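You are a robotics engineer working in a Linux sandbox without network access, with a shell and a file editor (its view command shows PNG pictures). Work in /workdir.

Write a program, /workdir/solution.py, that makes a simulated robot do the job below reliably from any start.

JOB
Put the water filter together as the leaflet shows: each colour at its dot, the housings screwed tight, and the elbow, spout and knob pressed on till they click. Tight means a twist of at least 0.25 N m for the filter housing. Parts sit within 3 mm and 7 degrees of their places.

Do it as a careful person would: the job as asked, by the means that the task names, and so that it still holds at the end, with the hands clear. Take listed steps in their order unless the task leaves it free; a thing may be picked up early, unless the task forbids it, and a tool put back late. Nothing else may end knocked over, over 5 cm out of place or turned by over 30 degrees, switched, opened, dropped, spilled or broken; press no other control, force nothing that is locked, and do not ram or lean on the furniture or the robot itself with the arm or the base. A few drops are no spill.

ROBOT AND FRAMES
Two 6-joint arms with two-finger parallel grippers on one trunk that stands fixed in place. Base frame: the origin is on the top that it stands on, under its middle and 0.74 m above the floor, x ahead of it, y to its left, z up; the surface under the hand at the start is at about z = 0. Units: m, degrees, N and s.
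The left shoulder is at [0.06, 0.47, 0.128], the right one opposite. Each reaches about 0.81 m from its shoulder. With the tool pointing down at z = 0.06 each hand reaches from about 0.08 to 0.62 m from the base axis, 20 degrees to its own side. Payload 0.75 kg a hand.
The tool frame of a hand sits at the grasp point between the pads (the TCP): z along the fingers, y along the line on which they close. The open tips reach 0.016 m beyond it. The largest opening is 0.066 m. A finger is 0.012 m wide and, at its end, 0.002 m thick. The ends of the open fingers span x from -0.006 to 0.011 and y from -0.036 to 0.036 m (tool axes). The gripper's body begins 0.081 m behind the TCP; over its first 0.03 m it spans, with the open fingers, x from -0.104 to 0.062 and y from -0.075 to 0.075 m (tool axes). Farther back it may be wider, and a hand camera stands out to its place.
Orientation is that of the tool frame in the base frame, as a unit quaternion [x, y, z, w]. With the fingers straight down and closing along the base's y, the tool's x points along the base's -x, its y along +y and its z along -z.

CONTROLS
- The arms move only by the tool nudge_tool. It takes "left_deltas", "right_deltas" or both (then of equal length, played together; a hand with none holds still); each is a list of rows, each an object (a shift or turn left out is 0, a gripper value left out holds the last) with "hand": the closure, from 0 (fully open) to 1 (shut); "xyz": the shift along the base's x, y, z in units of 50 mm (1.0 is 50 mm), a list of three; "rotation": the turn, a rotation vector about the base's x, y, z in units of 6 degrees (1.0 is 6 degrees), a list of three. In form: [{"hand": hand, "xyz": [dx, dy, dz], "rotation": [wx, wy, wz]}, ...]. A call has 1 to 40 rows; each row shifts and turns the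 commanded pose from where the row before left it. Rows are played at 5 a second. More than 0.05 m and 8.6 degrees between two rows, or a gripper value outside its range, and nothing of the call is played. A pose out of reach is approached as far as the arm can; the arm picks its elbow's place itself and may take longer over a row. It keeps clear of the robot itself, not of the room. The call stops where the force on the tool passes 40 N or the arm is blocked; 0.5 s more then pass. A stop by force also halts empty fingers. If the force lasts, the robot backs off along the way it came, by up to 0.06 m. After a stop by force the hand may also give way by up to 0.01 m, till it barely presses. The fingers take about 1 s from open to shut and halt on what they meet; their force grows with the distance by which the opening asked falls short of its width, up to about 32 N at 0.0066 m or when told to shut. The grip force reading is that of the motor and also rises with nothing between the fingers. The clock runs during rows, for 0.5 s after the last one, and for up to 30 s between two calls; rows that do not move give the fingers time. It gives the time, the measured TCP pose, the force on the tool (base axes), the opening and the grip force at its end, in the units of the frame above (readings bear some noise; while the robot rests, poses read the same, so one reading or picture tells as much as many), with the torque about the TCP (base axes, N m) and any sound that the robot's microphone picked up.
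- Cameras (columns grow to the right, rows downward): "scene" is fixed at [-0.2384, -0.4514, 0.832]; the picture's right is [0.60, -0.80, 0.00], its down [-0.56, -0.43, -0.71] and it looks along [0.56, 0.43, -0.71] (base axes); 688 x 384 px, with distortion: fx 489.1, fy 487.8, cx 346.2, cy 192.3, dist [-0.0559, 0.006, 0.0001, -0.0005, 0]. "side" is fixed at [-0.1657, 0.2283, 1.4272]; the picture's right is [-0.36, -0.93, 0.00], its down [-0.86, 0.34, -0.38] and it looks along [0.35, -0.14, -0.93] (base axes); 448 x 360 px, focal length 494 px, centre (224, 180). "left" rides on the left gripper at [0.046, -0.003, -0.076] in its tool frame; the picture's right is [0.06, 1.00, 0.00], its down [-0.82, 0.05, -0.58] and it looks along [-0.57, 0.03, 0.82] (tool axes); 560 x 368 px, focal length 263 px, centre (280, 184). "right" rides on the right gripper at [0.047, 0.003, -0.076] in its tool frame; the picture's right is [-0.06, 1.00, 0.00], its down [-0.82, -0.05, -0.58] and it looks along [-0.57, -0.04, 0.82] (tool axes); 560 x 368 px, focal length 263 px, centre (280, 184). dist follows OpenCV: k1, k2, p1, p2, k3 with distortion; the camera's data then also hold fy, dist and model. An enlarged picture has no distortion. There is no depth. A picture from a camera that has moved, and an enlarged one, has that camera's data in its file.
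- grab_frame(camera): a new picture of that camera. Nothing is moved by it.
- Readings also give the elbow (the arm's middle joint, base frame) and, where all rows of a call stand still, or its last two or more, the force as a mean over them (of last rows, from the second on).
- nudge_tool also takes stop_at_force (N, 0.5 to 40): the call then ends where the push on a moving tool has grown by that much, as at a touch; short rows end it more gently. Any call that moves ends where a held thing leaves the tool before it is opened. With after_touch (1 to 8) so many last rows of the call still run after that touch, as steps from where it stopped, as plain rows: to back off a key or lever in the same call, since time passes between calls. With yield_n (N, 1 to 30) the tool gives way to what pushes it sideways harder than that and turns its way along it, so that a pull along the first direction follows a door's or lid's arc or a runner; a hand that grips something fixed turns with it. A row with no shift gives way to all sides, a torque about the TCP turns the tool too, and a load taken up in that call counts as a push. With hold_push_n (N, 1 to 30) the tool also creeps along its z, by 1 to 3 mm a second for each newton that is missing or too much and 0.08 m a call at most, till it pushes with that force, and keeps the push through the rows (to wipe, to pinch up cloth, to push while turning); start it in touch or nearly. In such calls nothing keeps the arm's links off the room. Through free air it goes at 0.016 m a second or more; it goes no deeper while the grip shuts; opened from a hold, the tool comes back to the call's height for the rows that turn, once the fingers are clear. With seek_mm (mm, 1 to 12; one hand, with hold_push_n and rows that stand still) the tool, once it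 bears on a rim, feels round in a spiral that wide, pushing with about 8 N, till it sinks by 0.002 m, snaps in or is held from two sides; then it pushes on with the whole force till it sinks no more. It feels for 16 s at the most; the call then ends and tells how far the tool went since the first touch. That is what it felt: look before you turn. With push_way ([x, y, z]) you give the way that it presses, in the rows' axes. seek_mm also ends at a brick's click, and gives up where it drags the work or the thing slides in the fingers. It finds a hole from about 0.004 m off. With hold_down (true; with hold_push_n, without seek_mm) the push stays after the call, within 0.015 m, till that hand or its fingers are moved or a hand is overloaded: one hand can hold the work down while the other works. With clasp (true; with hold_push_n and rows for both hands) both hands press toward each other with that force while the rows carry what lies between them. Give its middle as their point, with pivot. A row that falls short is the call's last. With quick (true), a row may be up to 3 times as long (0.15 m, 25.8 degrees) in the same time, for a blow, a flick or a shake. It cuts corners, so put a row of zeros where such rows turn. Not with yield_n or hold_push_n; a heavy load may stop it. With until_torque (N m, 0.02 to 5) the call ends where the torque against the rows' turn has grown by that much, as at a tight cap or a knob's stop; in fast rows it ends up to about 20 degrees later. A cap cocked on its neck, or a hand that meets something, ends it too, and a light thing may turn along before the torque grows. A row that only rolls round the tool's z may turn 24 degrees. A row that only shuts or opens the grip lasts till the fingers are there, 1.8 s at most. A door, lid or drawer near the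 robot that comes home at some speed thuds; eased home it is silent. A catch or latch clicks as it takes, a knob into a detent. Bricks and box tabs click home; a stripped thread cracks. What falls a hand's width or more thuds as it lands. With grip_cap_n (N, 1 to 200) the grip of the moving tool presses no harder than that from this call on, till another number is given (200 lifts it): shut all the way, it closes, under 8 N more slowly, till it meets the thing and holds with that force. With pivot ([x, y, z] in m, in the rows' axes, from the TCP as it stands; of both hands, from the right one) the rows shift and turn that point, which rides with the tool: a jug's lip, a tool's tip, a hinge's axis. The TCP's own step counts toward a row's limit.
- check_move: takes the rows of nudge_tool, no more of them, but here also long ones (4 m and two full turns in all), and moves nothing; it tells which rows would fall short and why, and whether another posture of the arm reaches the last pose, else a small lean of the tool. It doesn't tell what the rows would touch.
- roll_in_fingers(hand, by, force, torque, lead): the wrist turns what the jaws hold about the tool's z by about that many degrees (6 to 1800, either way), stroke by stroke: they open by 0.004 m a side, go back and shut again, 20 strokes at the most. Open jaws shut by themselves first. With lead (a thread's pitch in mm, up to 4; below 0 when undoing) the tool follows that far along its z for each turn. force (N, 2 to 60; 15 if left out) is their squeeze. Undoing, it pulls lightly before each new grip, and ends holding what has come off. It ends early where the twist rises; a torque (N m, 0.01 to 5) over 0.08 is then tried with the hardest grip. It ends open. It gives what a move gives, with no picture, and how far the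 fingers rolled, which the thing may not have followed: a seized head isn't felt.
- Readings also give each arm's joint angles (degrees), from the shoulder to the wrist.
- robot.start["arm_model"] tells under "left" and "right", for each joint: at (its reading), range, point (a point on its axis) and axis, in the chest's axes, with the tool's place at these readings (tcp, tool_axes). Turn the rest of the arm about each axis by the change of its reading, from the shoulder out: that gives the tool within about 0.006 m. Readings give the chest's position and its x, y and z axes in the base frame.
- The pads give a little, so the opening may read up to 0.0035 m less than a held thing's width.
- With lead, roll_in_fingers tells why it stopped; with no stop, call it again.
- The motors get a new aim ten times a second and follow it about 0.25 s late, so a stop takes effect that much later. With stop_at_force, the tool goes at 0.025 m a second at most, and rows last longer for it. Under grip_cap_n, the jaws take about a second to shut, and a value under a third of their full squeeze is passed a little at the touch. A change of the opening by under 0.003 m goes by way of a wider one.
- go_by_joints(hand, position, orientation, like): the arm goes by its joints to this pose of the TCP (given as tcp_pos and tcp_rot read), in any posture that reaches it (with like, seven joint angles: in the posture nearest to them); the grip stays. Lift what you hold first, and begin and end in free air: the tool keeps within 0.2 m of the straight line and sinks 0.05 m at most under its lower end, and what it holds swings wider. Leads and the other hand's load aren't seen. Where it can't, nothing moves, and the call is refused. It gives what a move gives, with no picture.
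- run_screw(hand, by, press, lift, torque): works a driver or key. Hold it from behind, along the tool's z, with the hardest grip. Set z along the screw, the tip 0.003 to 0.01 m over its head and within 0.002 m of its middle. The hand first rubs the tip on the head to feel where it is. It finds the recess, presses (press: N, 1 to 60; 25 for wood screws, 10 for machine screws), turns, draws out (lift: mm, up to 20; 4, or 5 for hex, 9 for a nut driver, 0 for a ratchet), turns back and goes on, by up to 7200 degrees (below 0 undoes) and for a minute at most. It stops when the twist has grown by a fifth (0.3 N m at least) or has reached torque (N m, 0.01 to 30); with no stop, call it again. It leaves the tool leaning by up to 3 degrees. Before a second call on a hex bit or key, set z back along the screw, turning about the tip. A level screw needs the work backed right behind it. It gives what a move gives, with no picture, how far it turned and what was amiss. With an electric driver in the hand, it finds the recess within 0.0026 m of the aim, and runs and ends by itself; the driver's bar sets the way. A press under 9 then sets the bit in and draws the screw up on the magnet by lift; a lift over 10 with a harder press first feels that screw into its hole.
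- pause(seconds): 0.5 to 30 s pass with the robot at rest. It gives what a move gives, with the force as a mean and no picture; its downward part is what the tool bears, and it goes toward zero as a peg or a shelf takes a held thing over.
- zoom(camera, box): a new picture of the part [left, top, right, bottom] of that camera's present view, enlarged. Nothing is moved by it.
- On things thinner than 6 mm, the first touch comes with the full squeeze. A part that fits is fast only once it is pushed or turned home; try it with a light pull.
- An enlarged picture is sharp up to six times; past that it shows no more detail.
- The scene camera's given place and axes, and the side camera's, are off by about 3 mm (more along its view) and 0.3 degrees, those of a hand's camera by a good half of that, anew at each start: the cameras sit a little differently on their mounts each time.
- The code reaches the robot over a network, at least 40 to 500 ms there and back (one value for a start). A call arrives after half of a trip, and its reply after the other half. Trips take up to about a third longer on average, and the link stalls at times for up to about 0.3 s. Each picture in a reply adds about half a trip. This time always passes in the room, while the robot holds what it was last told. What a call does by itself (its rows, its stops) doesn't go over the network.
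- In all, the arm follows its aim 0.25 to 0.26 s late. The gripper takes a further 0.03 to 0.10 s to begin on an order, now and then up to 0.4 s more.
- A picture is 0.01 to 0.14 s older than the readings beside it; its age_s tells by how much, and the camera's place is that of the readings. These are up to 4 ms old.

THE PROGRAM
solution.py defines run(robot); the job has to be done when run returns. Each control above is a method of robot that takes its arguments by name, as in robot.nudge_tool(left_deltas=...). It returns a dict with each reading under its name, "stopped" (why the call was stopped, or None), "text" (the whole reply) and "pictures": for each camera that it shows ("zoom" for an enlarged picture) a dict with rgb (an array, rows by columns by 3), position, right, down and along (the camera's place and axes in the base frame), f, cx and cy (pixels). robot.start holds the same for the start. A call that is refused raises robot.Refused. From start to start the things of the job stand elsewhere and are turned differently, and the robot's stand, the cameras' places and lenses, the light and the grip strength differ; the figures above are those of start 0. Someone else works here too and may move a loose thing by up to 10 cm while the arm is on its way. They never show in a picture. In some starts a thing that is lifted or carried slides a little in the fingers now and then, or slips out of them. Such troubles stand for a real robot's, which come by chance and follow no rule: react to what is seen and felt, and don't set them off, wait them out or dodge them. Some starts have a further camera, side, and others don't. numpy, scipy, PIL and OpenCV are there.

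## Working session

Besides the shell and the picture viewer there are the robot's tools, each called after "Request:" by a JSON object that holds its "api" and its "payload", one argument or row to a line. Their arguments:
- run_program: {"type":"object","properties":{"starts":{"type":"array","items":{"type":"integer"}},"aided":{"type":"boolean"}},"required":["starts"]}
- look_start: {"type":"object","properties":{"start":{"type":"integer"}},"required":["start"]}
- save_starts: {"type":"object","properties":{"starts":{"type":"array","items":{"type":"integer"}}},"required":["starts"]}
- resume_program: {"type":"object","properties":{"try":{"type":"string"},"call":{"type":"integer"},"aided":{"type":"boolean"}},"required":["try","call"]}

Start 0 reads:
clock: 0.0
left_tcp_pos: [0.3463, 0.0647, 0.2291]
left_tcp_rot: [0.004, 1.0, 0.01, -0.007]
left_force: [0.1, -0.8, -0.6]
left_wrist_torque: [0.02, -0.01, 0.0]
left_finger_gap: 0.066
left_grip_force: 0.0
left_joint angles: [54.8, 32.7, 0.0, 41.7, 0.0, 107.0, 54.2]
left_elbow: [0.1847, 0.2963, 0.348]
right_tcp_pos: [0.2915, -0.2018, 0.3053]
right_tcp_rot: [-0.003, 1.0, -0.006, -0.006]
right_force: [0.2, 0.3, -0.1]
right_wrist_torque: [0.01, -0.06, -0.02]
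right_finger_gap: 0.0657
right_grip_force: 0.1
right_joint angles: [49.2, 1.7, 0.0, 73.1, 0.1, 106.3, 48.9]
right_elbow: [0.1057, -0.4191, 0.4264]
chest position: [-0.0001, -0.0002, 0.128]
chest axes: [[1.0, 0.0004, 0.0], [-0.0004, 1.0, 0.0], [0.0, 0.0, 1.0]]
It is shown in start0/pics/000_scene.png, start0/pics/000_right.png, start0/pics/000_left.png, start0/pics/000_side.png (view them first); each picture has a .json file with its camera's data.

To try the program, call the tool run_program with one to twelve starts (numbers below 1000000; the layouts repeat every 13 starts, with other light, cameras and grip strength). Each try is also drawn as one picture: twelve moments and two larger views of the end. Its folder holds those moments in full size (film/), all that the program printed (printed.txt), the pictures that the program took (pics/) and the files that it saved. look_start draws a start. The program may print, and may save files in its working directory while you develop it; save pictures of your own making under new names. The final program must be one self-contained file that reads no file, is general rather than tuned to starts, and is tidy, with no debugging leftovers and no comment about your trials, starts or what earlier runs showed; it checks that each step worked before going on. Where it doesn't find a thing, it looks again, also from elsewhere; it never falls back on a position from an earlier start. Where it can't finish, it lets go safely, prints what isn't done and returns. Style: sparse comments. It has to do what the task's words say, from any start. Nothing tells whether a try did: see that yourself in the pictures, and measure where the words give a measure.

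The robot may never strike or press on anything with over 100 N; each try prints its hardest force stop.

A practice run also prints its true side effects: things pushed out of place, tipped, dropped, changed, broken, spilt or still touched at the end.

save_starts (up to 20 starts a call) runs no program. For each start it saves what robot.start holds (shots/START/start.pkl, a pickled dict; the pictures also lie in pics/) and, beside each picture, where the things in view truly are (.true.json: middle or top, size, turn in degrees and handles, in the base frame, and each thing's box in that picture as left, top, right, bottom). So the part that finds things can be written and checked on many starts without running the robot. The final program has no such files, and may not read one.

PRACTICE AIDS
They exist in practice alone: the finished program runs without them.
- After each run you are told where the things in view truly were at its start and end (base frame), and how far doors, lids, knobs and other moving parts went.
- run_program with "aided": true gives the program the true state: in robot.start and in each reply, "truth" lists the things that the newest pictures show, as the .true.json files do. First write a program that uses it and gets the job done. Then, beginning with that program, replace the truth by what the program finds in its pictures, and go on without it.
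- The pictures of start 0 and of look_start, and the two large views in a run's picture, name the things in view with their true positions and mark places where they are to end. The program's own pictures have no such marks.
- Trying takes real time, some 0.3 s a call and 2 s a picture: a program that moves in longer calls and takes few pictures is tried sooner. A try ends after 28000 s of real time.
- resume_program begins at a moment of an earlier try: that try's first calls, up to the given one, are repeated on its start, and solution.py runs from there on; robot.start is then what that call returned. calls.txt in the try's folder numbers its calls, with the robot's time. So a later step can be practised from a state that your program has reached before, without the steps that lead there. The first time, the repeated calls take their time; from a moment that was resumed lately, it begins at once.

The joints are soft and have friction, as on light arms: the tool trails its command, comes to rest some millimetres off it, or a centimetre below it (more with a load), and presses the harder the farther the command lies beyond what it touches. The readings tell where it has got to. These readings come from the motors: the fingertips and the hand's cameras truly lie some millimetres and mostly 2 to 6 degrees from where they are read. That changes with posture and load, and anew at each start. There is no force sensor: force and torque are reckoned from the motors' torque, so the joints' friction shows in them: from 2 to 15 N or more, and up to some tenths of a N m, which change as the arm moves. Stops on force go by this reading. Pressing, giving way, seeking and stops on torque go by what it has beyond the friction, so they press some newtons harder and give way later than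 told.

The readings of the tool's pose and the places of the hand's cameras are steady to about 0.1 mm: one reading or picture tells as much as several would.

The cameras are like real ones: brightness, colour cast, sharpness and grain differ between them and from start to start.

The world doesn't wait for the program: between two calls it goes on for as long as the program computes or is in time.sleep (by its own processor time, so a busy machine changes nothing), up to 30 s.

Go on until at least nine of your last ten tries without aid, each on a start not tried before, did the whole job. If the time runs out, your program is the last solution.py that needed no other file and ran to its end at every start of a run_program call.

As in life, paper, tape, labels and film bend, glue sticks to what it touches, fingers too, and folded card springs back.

```bash
cd /workdir; ls -laR . | head -50; for f in start0/pics/*.json; do echo $f; cat $f; echo; done; nproc; free -g; python3 -V
```

```text
.:
total 16
drwxr-xr-x  4 agent agent 4096 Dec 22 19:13 .
drwxr-xr-x 22 root  root  4096 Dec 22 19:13 ..
drwxr-xr-x  2 agent agent 4096 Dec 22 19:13 pics
drwxr-xr-x  3 agent agent 4096 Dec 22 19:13 start0

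./pics:
total 8
drwxr-xr-x 2 agent agent 4096 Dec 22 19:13 .
drwxr-xr-x 4 agent agent 4096 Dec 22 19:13 ..

./start0:
total 12
drwxr-xr-x 3 agent agent 4096 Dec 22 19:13 .
drwxr-xr-x 4 agent agent 4096 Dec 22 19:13 ..
drwxr-xr-x 2 agent agent 4096 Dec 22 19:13 pics

./start0/pics:
total 1208
drwxr-xr-x 2 agent agent   4096 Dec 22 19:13 .
drwxr-xr-x 3 agent agent   4096 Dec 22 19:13 ..
-rw-r--r-- 1 agent agent    198 Jan  1  1970 000_left.json
-rw-r--r-- 1 agent agent 294347 Jan  1  1970 000_left.png
-rw-r--r-- 1 agent agent    201 Jan  1  1970 000_right.json
-rw-r--r-- 1 agent agent 286725 Jan  1  1970 000_right.png
-rw-r--r-- 1 agent agent    277 Jan  1  1970 000_scene.json
-rw-r--r-- 1 agent agent 376762 Jan  1  1970 000_scene.png
-rw-r--r-- 1 agent agent    200 Jan  1  1970 000_side.json
-rw-r--r-- 1 agent agent 248481 Jan  1  1970 000_side.png
start0/pics/000_left.json
{"position": [0.3009, 0.0612, 0.3066], "right": [-0.0517, 0.9984, 0.0194], "down": [0.8252, 0.0318, 0.5639], "along": [0.5624, 0.0453, -0.8256], "f": 263.0, "cx": 280.0, "cy": 184.0, "age_s": 0.038}
start0/pics/000_right.json
{"position": [0.2455, -0.1984, 0.3825], "right": [0.0551, 0.9984, -0.0145], "down": [0.8241, -0.0373, 0.5653], "along": [0.5639, -0.0432, -0.8247], "f": 263.0, "cx": 280.0, "cy": 184.0, "age_s": 0.046}
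start0/pics/000_scene.json
{"position": [-0.2384, -0.4514, 0.832], "right": [0.6049, -0.7963, 0.0], "down": [-0.5626, -0.4274, -0.7076], "along": [0.5635, 0.4281, -0.7066], "f": 489.1, "cx": 346.2, "cy": 192.3, "fy": 487.8, "dist": [-0.0559, 0.006, 0.0001, -0.0005, 0], "model": "radial", "age_s": 0.084}
start0/pics/000_side.json
{"position": [-0.1657, 0.2283, 1.4272], "right": [-0.3639, -0.9314, 0.0], "down": [-0.8627, 0.3371, -0.3769], "along": [0.3511, -0.1372, -0.9263], "f": 494.5, "cx": 224.0, "cy": 180.0, "age_s": 0.089}
2
               total        used        free      shared  buff/cache   available
Mem:               3           0           3           0           0           3
Swap:              0           0           0
Python 3.13.15
```

View /workdir/start0/pics/000_scene.png

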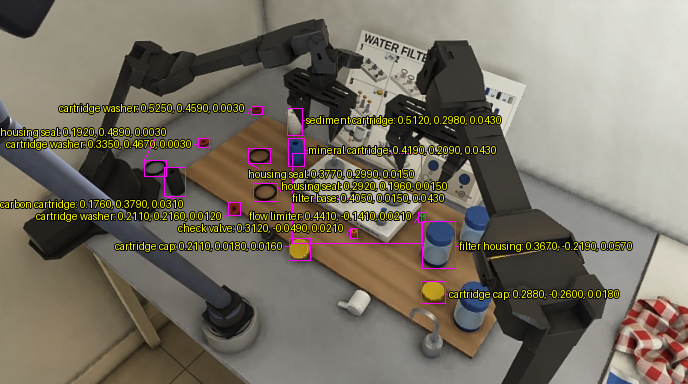

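View /workdir/start0/pics/000_right.png

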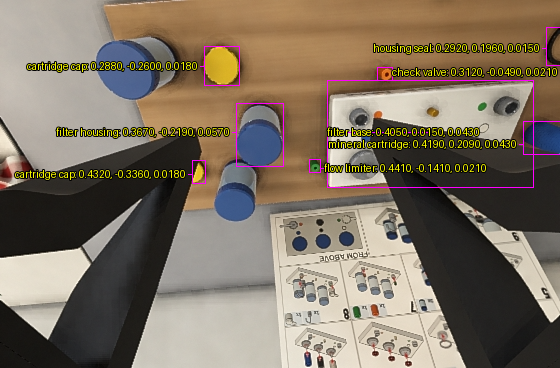

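View /workdir/start0/pics/000_left.png

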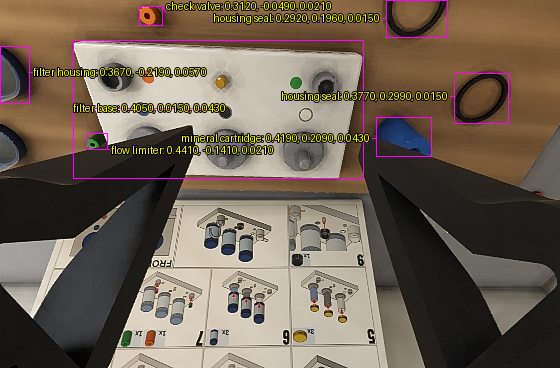

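View /workdir/start0/pics/000_side.png

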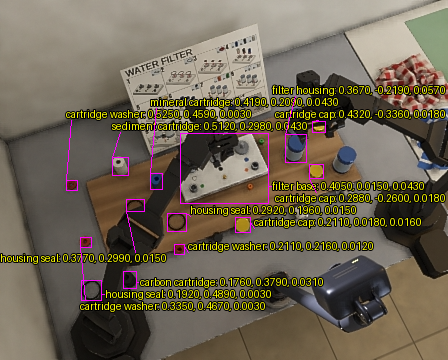

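Request:
{"api": "save_starts", "payload": {
  "starts": [0,1,2,3,4,5,6,7,8,9,10,11,12]
}}

```text
shots/0: start.pkl, pics/000_scene.true.json, pics/000_right.true.json, pics/000_left.true.json, pics/000_side.true.json
shots/1: start.pkl, pics/000_scene.true.json, pics/000_right.true.json, pics/000_left.true.json, pics/000_side.true.json
shots/2: start.pkl, pics/000_scene.true.json, pics/000_right.true.json, pics/000_left.true.json, pics/000_side.true.json
shots/3: start.pkl, pics/000_scene.true.json, pics/000_right.true.json, pics/000_left.true.json, pics/000_side.true.json
shots/4: start.pkl, pics/000_scene.true.json, pics/000_right.true.json, pics/000_left.true.json, pics/000_side.true.json
shots/5: start.pkl, pics/000_scene.true.json, pics/000_right.true.json, pics/000_left.true.json, pics/000_side.true.json
shots/6: start.pkl, pics/000_scene.true.json, pics/000_right.true.json, pics/000_left.true.json, pics/000_side.true.json
shots/7: start.pkl, pics/000_scene.true.json, pics/000_right.true.json, pics/000_left.true.json, pics/000_side.true.json
shots/8: start.pkl, pics/000_scene.true.json, pics/000_right.true.json, pics/000_left.true.json, pics/000_side.true.json
shots/9: start.pkl, pics/000_scene.true.json, pics/000_right.true.json, pics/000_left.true.json, pics/000_side.true.json
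shots/10: start.pkl, pics/000_scene.true.json, pics/000_right.true.json, pics/000_left.true.json, pics/000_side.true.json
shots/11: start.pkl, pics/000_scene.true.json, pics/000_right.true.json, pics/000_left.true.json, pics/000_side.true.json
shots/12: start.pkl, pics/000_scene.true.json, pics/000_right.true.json, pics/000_left.true.json, pics/000_side.true.json
```

```bash
cd /workdir; ls shots/0 shots/0/pics; python3 - <<'E'
import pickle, json
s=pickle.load(open('shots/0/start.pkl','rb'))
for k,v in s.items():
    if k=='pictures':
        for c,p in v.items(): print(c,{a:(b if a!='rgb' else b.shape) for a,b in p.items()})
    else: print(k,':',v)
for c in ['scene','side','left','right']:
    print(c)
    d=json.load(open(f'shots/0/pics/000_{c}.true.json'))
    print(type(d))
    for t in (d if isinstance(d,list) else d.items()): print('  ',t)
E
pip list 2>/dev/null
```

```text
shots/0:
pics
start.pkl

shots/0/pics:
000_left.json
000_left.png
000_left.true.json
000_right.json
000_right.png
000_right.true.json
000_scene.json
000_scene.png
000_scene.true.json
000_side.json
000_side.png
000_side.true.json
stopped : None
text : clock: 0.0
left_tcp_pos: [0.3463, 0.0647, 0.2291]
left_tcp_rot: [0.004, 1.0, 0.01, -0.007]
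left_force: [0.1, -0.8, -0.6]
left_wrist_torque: [0.02, -0.01, 0.0]
left_finger_gap: 0.066
left_grip_force: 0.0
left_joint angles: [54.8, 32.7, 0.0, 41.7, 0.0, 107.0, 54.2]
left_elbow: [0.1847, 0.2963, 0.348]
right_tcp_pos: [0.2915, -0.2018, 0.3053]
right_tcp_rot: [-0.003, 1.0, -0.006, -0.006]
right_force: [0.2, 0.3, -0.1]
right_wrist_torque: [0.01, -0.06, -0.02]
right_finger_gap: 0.0657
right_grip_force: 0.1
right_joint angles: [49.2, 1.7, 0.0, 73.1, 0.1, 106.3, 48.9]
right_elbow: [0.1057, -0.4191, 0.4264]
chest position: [-0.0001, -0.0002, 0.128]
chest axes: [[1.0, 0.0004, 0.0], [-0.0004, 1.0, 0.0], [0.0, 0.0, 1.0]]
clock : 0.0
left_tcp_pos : [0.3463, 0.0647, 0.2291]
left_tcp_rot : [0.004, 1.0, 0.01, -0.007]
left_force : [0.1, -0.8, -0.6]
left_wrist_torque : [0.02, -0.01, 0.0]
left_finger_gap : 0.066
left_grip_force : 0.0
left_joint angles : [54.8, 32.7, 0.0, 41.7, 0.0, 107.0, 54.2]
left_elbow : [0.1847, 0.2963, 0.348]
right_tcp_pos : [0.2915, -0.2018, 0.3053]
right_tcp_rot : [-0.003, 1.0, -0.006, -0.006]
right_force : [0.2, 0.3, -0.1]
right_wrist_torque : [0.01, -0.06, -0.02]
right_finger_gap : 0.0657
right_grip_force : 0.1
right_joint angles : [49.2, 1.7, 0.0, 73.1, 0.1, 106.3, 48.9]
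right_elbow : [0.1057, -0.4191, 0.4264]
chest position : [-0.0001, -0.0002, 0.128]
chest axes : [[1.0, 0.0004, 0.0], [-0.0004, 1.0, 0.0], [0.0, 0.0, 1.0]]
scene {'position': array([-0.2384, -0.4514,  0.832 ]), 'right': array([ 0.6049, -0.7963,  0.    ]), 'down': array([-0.5626, -0.4274, -0.7076]), 'along': array([ 0.5635,  0.4281, -0.7066]), 'f': 489.1, 'cx': 346.2, 'cy': 192.3, 'fy': 487.8, 'dist': array([-0.0559,  0.006 ,  0.0001, -0.0005,  0.    ]), 'model': 'radial', 'age_s': 0.084, 'rgb': (384, 688, 3)}
right {'position': array([ 0.2455, -0.1984,  0.3825]), 'right': array([ 0.0551,  0.9984, -0.0145]), 'down': array([ 0.8241, -0.0373,  0.5653]), 'along': array([ 0.5639, -0.0432, -0.8247]), 'f': 263.0, 'cx': 280.0, 'cy': 184.0, 'age_s': 0.046, 'rgb': (368, 560, 3)}
left {'position': array([0.3009, 0.0612, 0.3066]), 'right': array([-0.0517,  0.9984,  0.0194]), 'down': array([0.8252, 0.0318, 0.5639]), 'along': array([ 0.5624,  0.0453, -0.8256]), 'f': 263.0, 'cx': 280.0, 'cy': 184.0, 'age_s': 0.038, 'rgb': (368, 560, 3)}
side {'position': array([-0.1657,  0.2283,  1.4272]), 'right': array([-0.3639, -0.9314,  0.    ]), 'down': array([-0.8627,  0.3371, -0.3769]), 'along': array([ 0.3511, -0.1372, -0.9263]), 'f': 494.5, 'cx': 224.0, 'cy': 180.0, 'age_s': 0.089, 'rgb': (360, 448, 3)}
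arm_model : {'left': {'at': [54.76, 32.73, 0.0, 41.67, 0.0, 107.0, 54.24], 'range': [[-175.0, 175.0], [-104.0, 70.0], [0.0, 0.0], [2.0, 178.0], [-175.0, 175.0], [-105.0, 126.0], [-175.0, 175.0]], 'point': [[0.06, 0.47, -0.048], [0.06, 0.47, 0.0], [0.06, 0.47, 0.0], [0.1825, 0.2966, 0.2202], [0.2936, 0.1393, 0.274], [0.3492, 0.0606, 0.3008], [0.3477, 0.0627, 0.1961]], 'axis': [[0.0, 0.0, -1.0], [0.8168, 0.577, 0.0], [0.0, 0.0, 0.0], [0.8168, 0.577, 0.0], [-0.5557, 0.7867, -0.2688], [0.8168, 0.577, 0.0], [0.0142, -0.0201, 0.9997]], 'slides': [False, False, False, False, False, False, False], 'tcp': [0.3464, 0.0646, 0.1012], 'tool_axes': [[-0.9999, 0.0081, 0.0136], [0.0084, 0.9998, 0.02], [-0.0134, 0.0201, -0.9997]]}, 'right': {'at': [49.2, 1.68, 0.0, 73.07, 0.06, 106.27, 48.92], 'range': [[-175.0, 175.0], [-104.0, 70.0], [0.0, 0.0], [2.0, 178.0], [-175.0, 175.0], [-105.0, 126.0], [-175.0, 175.0]], 'point': [[0.06, -0.47, -0.048], [0.06, -0.47, 0.0], [0.06, -0.47, 0.0], [0.1046, -0.4183, 0.2982], [0.2307, -0.2722, 0.3508], [0.2938, -0.1992, 0.3771], [0.2925, -0.2006, 0.2724]], 'axis': [[0.0, 0.0, 1.0], [-0.7569, 0.6535, 0.0], [0.0, 0.0, 0.0], [-0.7569, 0.6535, 0.0], [0.6305, 0.7303, 0.2631], [-0.7571, 0.6533, 0.001], [-0.0123, -0.0128, -0.9998]], 'slides': [False, False, False, False, False, False, False], 'tcp': [0.2914, -0.2018, 0.1774], 'tool_axes': [[-0.9999, -0.0041, 0.0116], [-0.0043, 0.9999, -0.0127], [-0.0115, -0.0128, -0.9999]]}}
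scene
<class 'dict'>
   ('time_s', 0.0)
   ('things', [{'name': 'filter base', 'centre': [0.405, 0.015, 0.043], 'size': [0.27, 0.14, 0.062], 'yaw': -90.0, 'tilt': 0, 'foot_top_z': [0.012, 0.074], 'box': [292, 153, 421, 243]}, {'name': 'housing seal', 'centre': [0.377, 0.299, 0.015], 'size': [0.055, 0.055, 0.005], 'yaw': 159.0, 'tilt': 0, 'foot_top_z': [0.012, 0.017], 'box': [248, 148, 270, 163]}, {'name': 'cartridge washer', 'centre': [0.335, 0.467, 0.003], 'size': [0.03, 0.03, 0.006], 'yaw': 40.0, 'tilt': 0, 'foot_top_z': [0.0, 0.006], 'box': [198, 138, 209, 147]}, {'name': 'sediment cartridge', 'centre': [0.512, 0.298, 0.043], 'size': [0.036, 0.036, 0.062], 'yaw': -130.0, 'tilt': 0, 'foot_top_z': [0.012, 0.074], 'box': [287, 108, 302, 135]}, {'name': 'cartridge cap', 'centre': [0.211, 0.018, 0.016], 'size': [0.044, 0.044, 0.012], 'yaw': 12.0, 'tilt': 33, 'foot_top_z': [-0.002, 0.035], 'box': [289, 238, 310, 260]}, {'name': 'housing seal', 'centre': [0.292, 0.196, 0.015], 'size': [0.055, 0.055, 0.005], 'yaw': -166.0, 'tilt': 0, 'foot_top_z': [0.012, 0.017], 'box': [253, 183, 277, 201]}, {'name': 'cartridge washer', 'centre': [0.525, 0.459, 0.003], 'size': [0.03, 0.03, 0.006], 'yaw': -66.0, 'tilt': 0, 'foot_top_z': [0.0, 0.006], 'box': [251, 106, 262, 114]}, {'name': 'carbon cartridge', 'centre': [0.176, 0.379, 0.031], 'size': [0.036, 0.036, 0.062], 'yaw': 154.0, 'tilt': 0, 'foot_top_z': [0.0, 0.062], 'box': [164, 167, 185, 196]}, {'name': 'cartridge cap', 'centre': [0.288, -0.26, 0.018], 'size': [0.044, 0.044, 0.012], 'yaw': -107.0, 'tilt': 0, 'foot_top_z': [0.012, 0.024], 'box': [421, 281, 445, 303]}, {'name': 'housing seal', 'centre': [0.192, 0.489, 0.003], 'size': [0.055, 0.055, 0.005], 'yaw': -14.0, 'tilt': 0, 'foot_top_z': [0.0, 0.005], 'box': [144, 160, 166, 176]},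 {'name': 'cartridge washer', 'centre': [0.211, 0.216, 0.012], 'size': [0.03, 0.03, 0.006], 'yaw': -1.0, 'tilt': 44, 'foot_top_z': [-0.001, 0.025], 'box': [228, 202, 240, 215]}, {'name': 'mineral cartridge', 'centre': [0.419, 0.209, 0.043], 'size': [0.036, 0.036, 0.062], 'yaw': 82.0, 'tilt': 0, 'foot_top_z': [0.012, 0.074], 'box': [288, 138, 304, 166]}, {'name': 'cartridge cap', 'centre': [0.432, -0.336, 0.018], 'size': [0.044, 0.044, 0.012], 'yaw': -39.0, 'tilt': 0, 'foot_top_z': [0.012, 0.024]}, {'name': 'flow limiter', 'centre': [0.441, -0.141, 0.021], 'size': [0.014, 0.014, 0.018], 'yaw': 100.0, 'tilt': 0, 'foot_top_z': [0.012, 0.03], 'box': [418, 212, 425, 222]}, {'name': 'check valve', 'centre': [0.312, -0.049, 0.021], 'size': [0.014, 0.014, 0.018], 'yaw': -138.0, 'tilt': 0, 'foot_top_z': [0.012, 0.03], 'box': [350, 228, 357, 238]}, {'name': 'filter housing', 'centre': [0.367, -0.219, 0.057], 'size': [0.054, 0.054, 0.089], 'yaw': 108.0, 'tilt': 0, 'foot_top_z': [0.012, 0.101], 'box': [422, 221, 455, 268]}])
side
<class 'dict'>
   ('time_s', 0.0)
   ('things', [{'name': 'filter base', 'centre': [0.405, 0.015, 0.043], 'size': [0.27, 0.14, 0.062], 'yaw': -90.0, 'tilt': 0, 'foot_top_z': [0.012, 0.074], 'box': [180, 133, 268, 203]}, {'name': 'housing seal', 'centre': [0.377, 0.299, 0.015], 'size': [0.055, 0.055, 0.005], 'yaw': 159.0, 'tilt': 0, 'foot_top_z': [0.012, 0.017], 'box': [126, 199, 144, 211]}, {'name': 'cartridge washer', 'centre': [0.335, 0.467, 0.003], 'size': [0.03, 0.03, 0.006], 'yaw': 40.0, 'tilt': 0, 'foot_top_z': [0.0, 0.006], 'box': [80, 237, 91, 247]}, {'name': 'sediment cartridge', 'centre': [0.512, 0.298, 0.043], 'size': [0.036, 0.036, 0.062], 'yaw': -130.0, 'tilt': 0, 'foot_top_z': [0.012, 0.074], 'box': [112, 157, 128, 175]}, {'name': 'cartridge cap',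 'centre': [0.211, 0.018, 0.016], 'size': [0.044, 0.044, 0.012], 'yaw': 12.0, 'tilt': 33, 'foot_top_z': [-0.002, 0.035], 'box': [235, 217, 250, 232]}, {'name': 'housing seal', 'centre': [0.292, 0.196, 0.015], 'size': [0.055, 0.055, 0.005], 'yaw': -166.0, 'tilt': 0, 'foot_top_z': [0.012, 0.017], 'box': [167, 213, 186, 231]}, {'name': 'cartridge washer', 'centre': [0.525, 0.459, 0.003], 'size': [0.03, 0.03, 0.006], 'yaw': -66.0, 'tilt': 0, 'foot_top_z': [0.0, 0.006], 'box': [66, 180, 77, 190]}, {'name': 'carbon cartridge', 'centre': [0.176, 0.379, 0.031], 'size': [0.036, 0.036, 0.062], 'yaw': 154.0, 'tilt': 0, 'foot_top_z': [0.0, 0.062], 'box': [123, 271, 136, 288]}, {'name': 'cartridge cap', 'centre': [0.288, -0.26, 0.018], 'size': [0.044, 0.044, 0.012], 'yaw': -107.0, 'tilt': 0, 'foot_top_z': [0.012, 0.024], 'box': [309, 164, 323, 178]}, {'name': 'housing seal', 'centre': [0.192, 0.489, 0.003], 'size': [0.055, 0.055, 0.005], 'yaw': -14.0, 'tilt': 0, 'foot_top_z': [0.0, 0.005], 'box': [81, 280, 101, 300]}, {'name': 'cartridge washer', 'centre': [0.211, 0.216, 0.012], 'size': [0.03, 0.03, 0.006], 'yaw': -1.0, 'tilt': 44, 'foot_top_z': [-0.001, 0.025], 'box': [174, 244, 184, 254]}, {'name': 'mineral cartridge', 'centre': [0.419, 0.209, 0.043], 'size': [0.036, 0.036, 0.062], 'yaw': 82.0, 'tilt': 0, 'foot_top_z': [0.012, 0.074], 'box': [150, 173, 162, 189]}, {'name': 'cartridge cap', 'centre': [0.432, -0.336, 0.018], 'size': [0.044, 0.044, 0.012], 'yaw': -39.0, 'tilt': 0, 'foot_top_z': [0.012, 0.024], 'box': [312, 121, 325, 132]}, {'name': 'flow limiter', 'centre': [0.441, -0.141, 0.021], 'size': [0.014, 0.014, 0.018], 'yaw': 100.0, 'tilt': 0, 'foot_top_z': [0.012, 0.03]}, {'name': 'check valve', 'centre': [0.312, -0.049, 0.021], 'size': [0.014, 0.014, 0.018], 'yaw': -138.0,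 'tilt': 0, 'foot_top_z': [0.012, 0.03]}, {'name': 'filter housing', 'centre': [0.367, -0.219, 0.057], 'size': [0.054, 0.054, 0.089], 'yaw': 108.0, 'tilt': 0, 'foot_top_z': [0.012, 0.101], 'box': [285, 134, 306, 162]}])
left
<class 'dict'>
   ('time_s', 0.0)
   ('things', [{'name': 'filter base', 'centre': [0.405, 0.015, 0.043], 'size': [0.27, 0.14, 0.062], 'yaw': -90.0, 'tilt': 0, 'foot_top_z': [0.012, 0.074], 'box': [73, 40, 363, 178]}, {'name': 'housing seal', 'centre': [0.377, 0.299, 0.015], 'size': [0.055, 0.055, 0.005], 'yaw': 159.0, 'tilt': 0, 'foot_top_z': [0.012, 0.017], 'box': [454, 73, 508, 123]}, {'name': 'cartridge washer', 'centre': [0.335, 0.467, 0.003], 'size': [0.03, 0.03, 0.006], 'yaw': 40.0, 'tilt': 0, 'foot_top_z': [0.0, 0.006]}, {'name': 'sediment cartridge', 'centre': [0.512, 0.298, 0.043], 'size': [0.036, 0.036, 0.062], 'yaw': -130.0, 'tilt': 0, 'foot_top_z': [0.012, 0.074]}, {'name': 'cartridge cap', 'centre': [0.211, 0.018, 0.016], 'size': [0.044, 0.044, 0.012], 'yaw': 12.0, 'tilt': 33, 'foot_top_z': [-0.002, 0.035]}, {'name': 'housing seal', 'centre': [0.292, 0.196, 0.015], 'size': [0.055, 0.055, 0.005], 'yaw': -166.0, 'tilt': 0, 'foot_top_z': [0.012, 0.017], 'box': [386, 0, 447, 37]}, {'name': 'cartridge washer', 'centre': [0.525, 0.459, 0.003], 'size': [0.03, 0.03, 0.006], 'yaw': -66.0, 'tilt': 0, 'foot_top_z': [0.0, 0.006]}, {'name': 'carbon cartridge', 'centre': [0.176, 0.379, 0.031], 'size': [0.036, 0.036, 0.062], 'yaw': 154.0, 'tilt': 0, 'foot_top_z': [0.0, 0.062]}, {'name': 'cartridge cap', 'centre': [0.288, -0.26, 0.018], 'size': [0.044, 0.044, 0.012], 'yaw': -107.0, 'tilt': 0, 'foot_top_z': [0.012, 0.024]}, {'name': 'housing seal', 'centre': [0.192, 0.489, 0.003], 'size': [0.055, 0.055, 0.005], 'yaw': -14.0, 'tilt': 0, 'foot_top_z': [0.0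, 0.005]}, {'name': 'cartridge washer', 'centre': [0.211, 0.216, 0.012], 'size': [0.03, 0.03, 0.006], 'yaw': -1.0, 'tilt': 44, 'foot_top_z': [-0.001, 0.025]}, {'name': 'mineral cartridge', 'centre': [0.419, 0.209, 0.043], 'size': [0.036, 0.036, 0.062], 'yaw': 82.0, 'tilt': 0, 'foot_top_z': [0.012, 0.074], 'box': [376, 117, 431, 156]}, {'name': 'cartridge cap', 'centre': [0.432, -0.336, 0.018], 'size': [0.044, 0.044, 0.012], 'yaw': -39.0, 'tilt': 0, 'foot_top_z': [0.012, 0.024]}, {'name': 'flow limiter', 'centre': [0.441, -0.141, 0.021], 'size': [0.014, 0.014, 0.018], 'yaw': 100.0, 'tilt': 0, 'foot_top_z': [0.012, 0.03], 'box': [86, 133, 107, 149]}, {'name': 'check valve', 'centre': [0.312, -0.049, 0.021], 'size': [0.014, 0.014, 0.018], 'yaw': -138.0, 'tilt': 0, 'foot_top_z': [0.012, 0.03], 'box': [139, 6, 162, 25]}, {'name': 'filter housing', 'centre': [0.367, -0.219, 0.057], 'size': [0.054, 0.054, 0.089], 'yaw': 108.0, 'tilt': 0, 'foot_top_z': [0.012, 0.101], 'box': [0, 46, 29, 103]}])
right
<class 'dict'>
   ('time_s', 0.0)
   ('things', [{'name': 'filter base', 'centre': [0.405, 0.015, 0.043], 'size': [0.27, 0.14, 0.062], 'yaw': -90.0, 'tilt': 0, 'foot_top_z': [0.012, 0.074], 'box': [327, 80, 533, 187]}, {'name': 'housing seal', 'centre': [0.377, 0.299, 0.015], 'size': [0.055, 0.055, 0.005], 'yaw': 159.0, 'tilt': 0, 'foot_top_z': [0.012, 0.017]}, {'name': 'cartridge washer', 'centre': [0.335, 0.467, 0.003], 'size': [0.03, 0.03, 0.006], 'yaw': 40.0, 'tilt': 0, 'foot_top_z': [0.0, 0.006]}, {'name': 'sediment cartridge', 'centre': [0.512, 0.298, 0.043], 'size': [0.036, 0.036, 0.062], 'yaw': -130.0, 'tilt': 0, 'foot_top_z': [0.012, 0.074]}, {'name': 'cartridge cap', 'centre': [0.211, 0.018, 0.016], 'size': [0.044, 0.044, 0.012], 'yaw': 12.0, 'tilt': 33, 'foot_top_z': [-0.002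, 0.035]}, {'name': 'housing seal', 'centre': [0.292, 0.196, 0.015], 'size': [0.055, 0.055, 0.005], 'yaw': -166.0, 'tilt': 0, 'foot_top_z': [0.012, 0.017], 'box': [546, 27, 560, 65]}, {'name': 'cartridge washer', 'centre': [0.525, 0.459, 0.003], 'size': [0.03, 0.03, 0.006], 'yaw': -66.0, 'tilt': 0, 'foot_top_z': [0.0, 0.006]}, {'name': 'carbon cartridge', 'centre': [0.176, 0.379, 0.031], 'size': [0.036, 0.036, 0.062], 'yaw': 154.0, 'tilt': 0, 'foot_top_z': [0.0, 0.062]}, {'name': 'cartridge cap', 'centre': [0.288, -0.26, 0.018], 'size': [0.044, 0.044, 0.012], 'yaw': -107.0, 'tilt': 0, 'foot_top_z': [0.012, 0.024], 'box': [204, 46, 239, 85]}, {'name': 'housing seal', 'centre': [0.192, 0.489, 0.003], 'size': [0.055, 0.055, 0.005], 'yaw': -14.0, 'tilt': 0, 'foot_top_z': [0.0, 0.005]}, {'name': 'cartridge washer', 'centre': [0.211, 0.216, 0.012], 'size': [0.03, 0.03, 0.006], 'yaw': -1.0, 'tilt': 44, 'foot_top_z': [-0.001, 0.025]}, {'name': 'mineral cartridge', 'centre': [0.419, 0.209, 0.043], 'size': [0.036, 0.036, 0.062], 'yaw': 82.0, 'tilt': 0, 'foot_top_z': [0.012, 0.074], 'box': [523, 121, 560, 154]}, {'name': 'cartridge cap', 'centre': [0.432, -0.336, 0.018], 'size': [0.044, 0.044, 0.012], 'yaw': -39.0, 'tilt': 0, 'foot_top_z': [0.012, 0.024], 'box': [192, 160, 205, 183]}, {'name': 'flow limiter', 'centre': [0.441, -0.141, 0.021], 'size': [0.014, 0.014, 0.018], 'yaw': 100.0, 'tilt': 0, 'foot_top_z': [0.012, 0.03], 'box': [309, 159, 320, 172]}, {'name': 'check valve', 'centre': [0.312, -0.049, 0.021], 'size': [0.014, 0.014, 0.018], 'yaw': -138.0, 'tilt': 0, 'foot_top_z': [0.012, 0.03], 'box': [377, 67, 392, 80]}, {'name': 'filter housing', 'centre': [0.367, -0.219, 0.057], 'size': [0.054, 0.054, 0.089], 'yaw': 108.0, 'tilt': 0, 'foot_top_z': [0.012, 0.101], 'box': [236,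 103, 283, 166]}])
```

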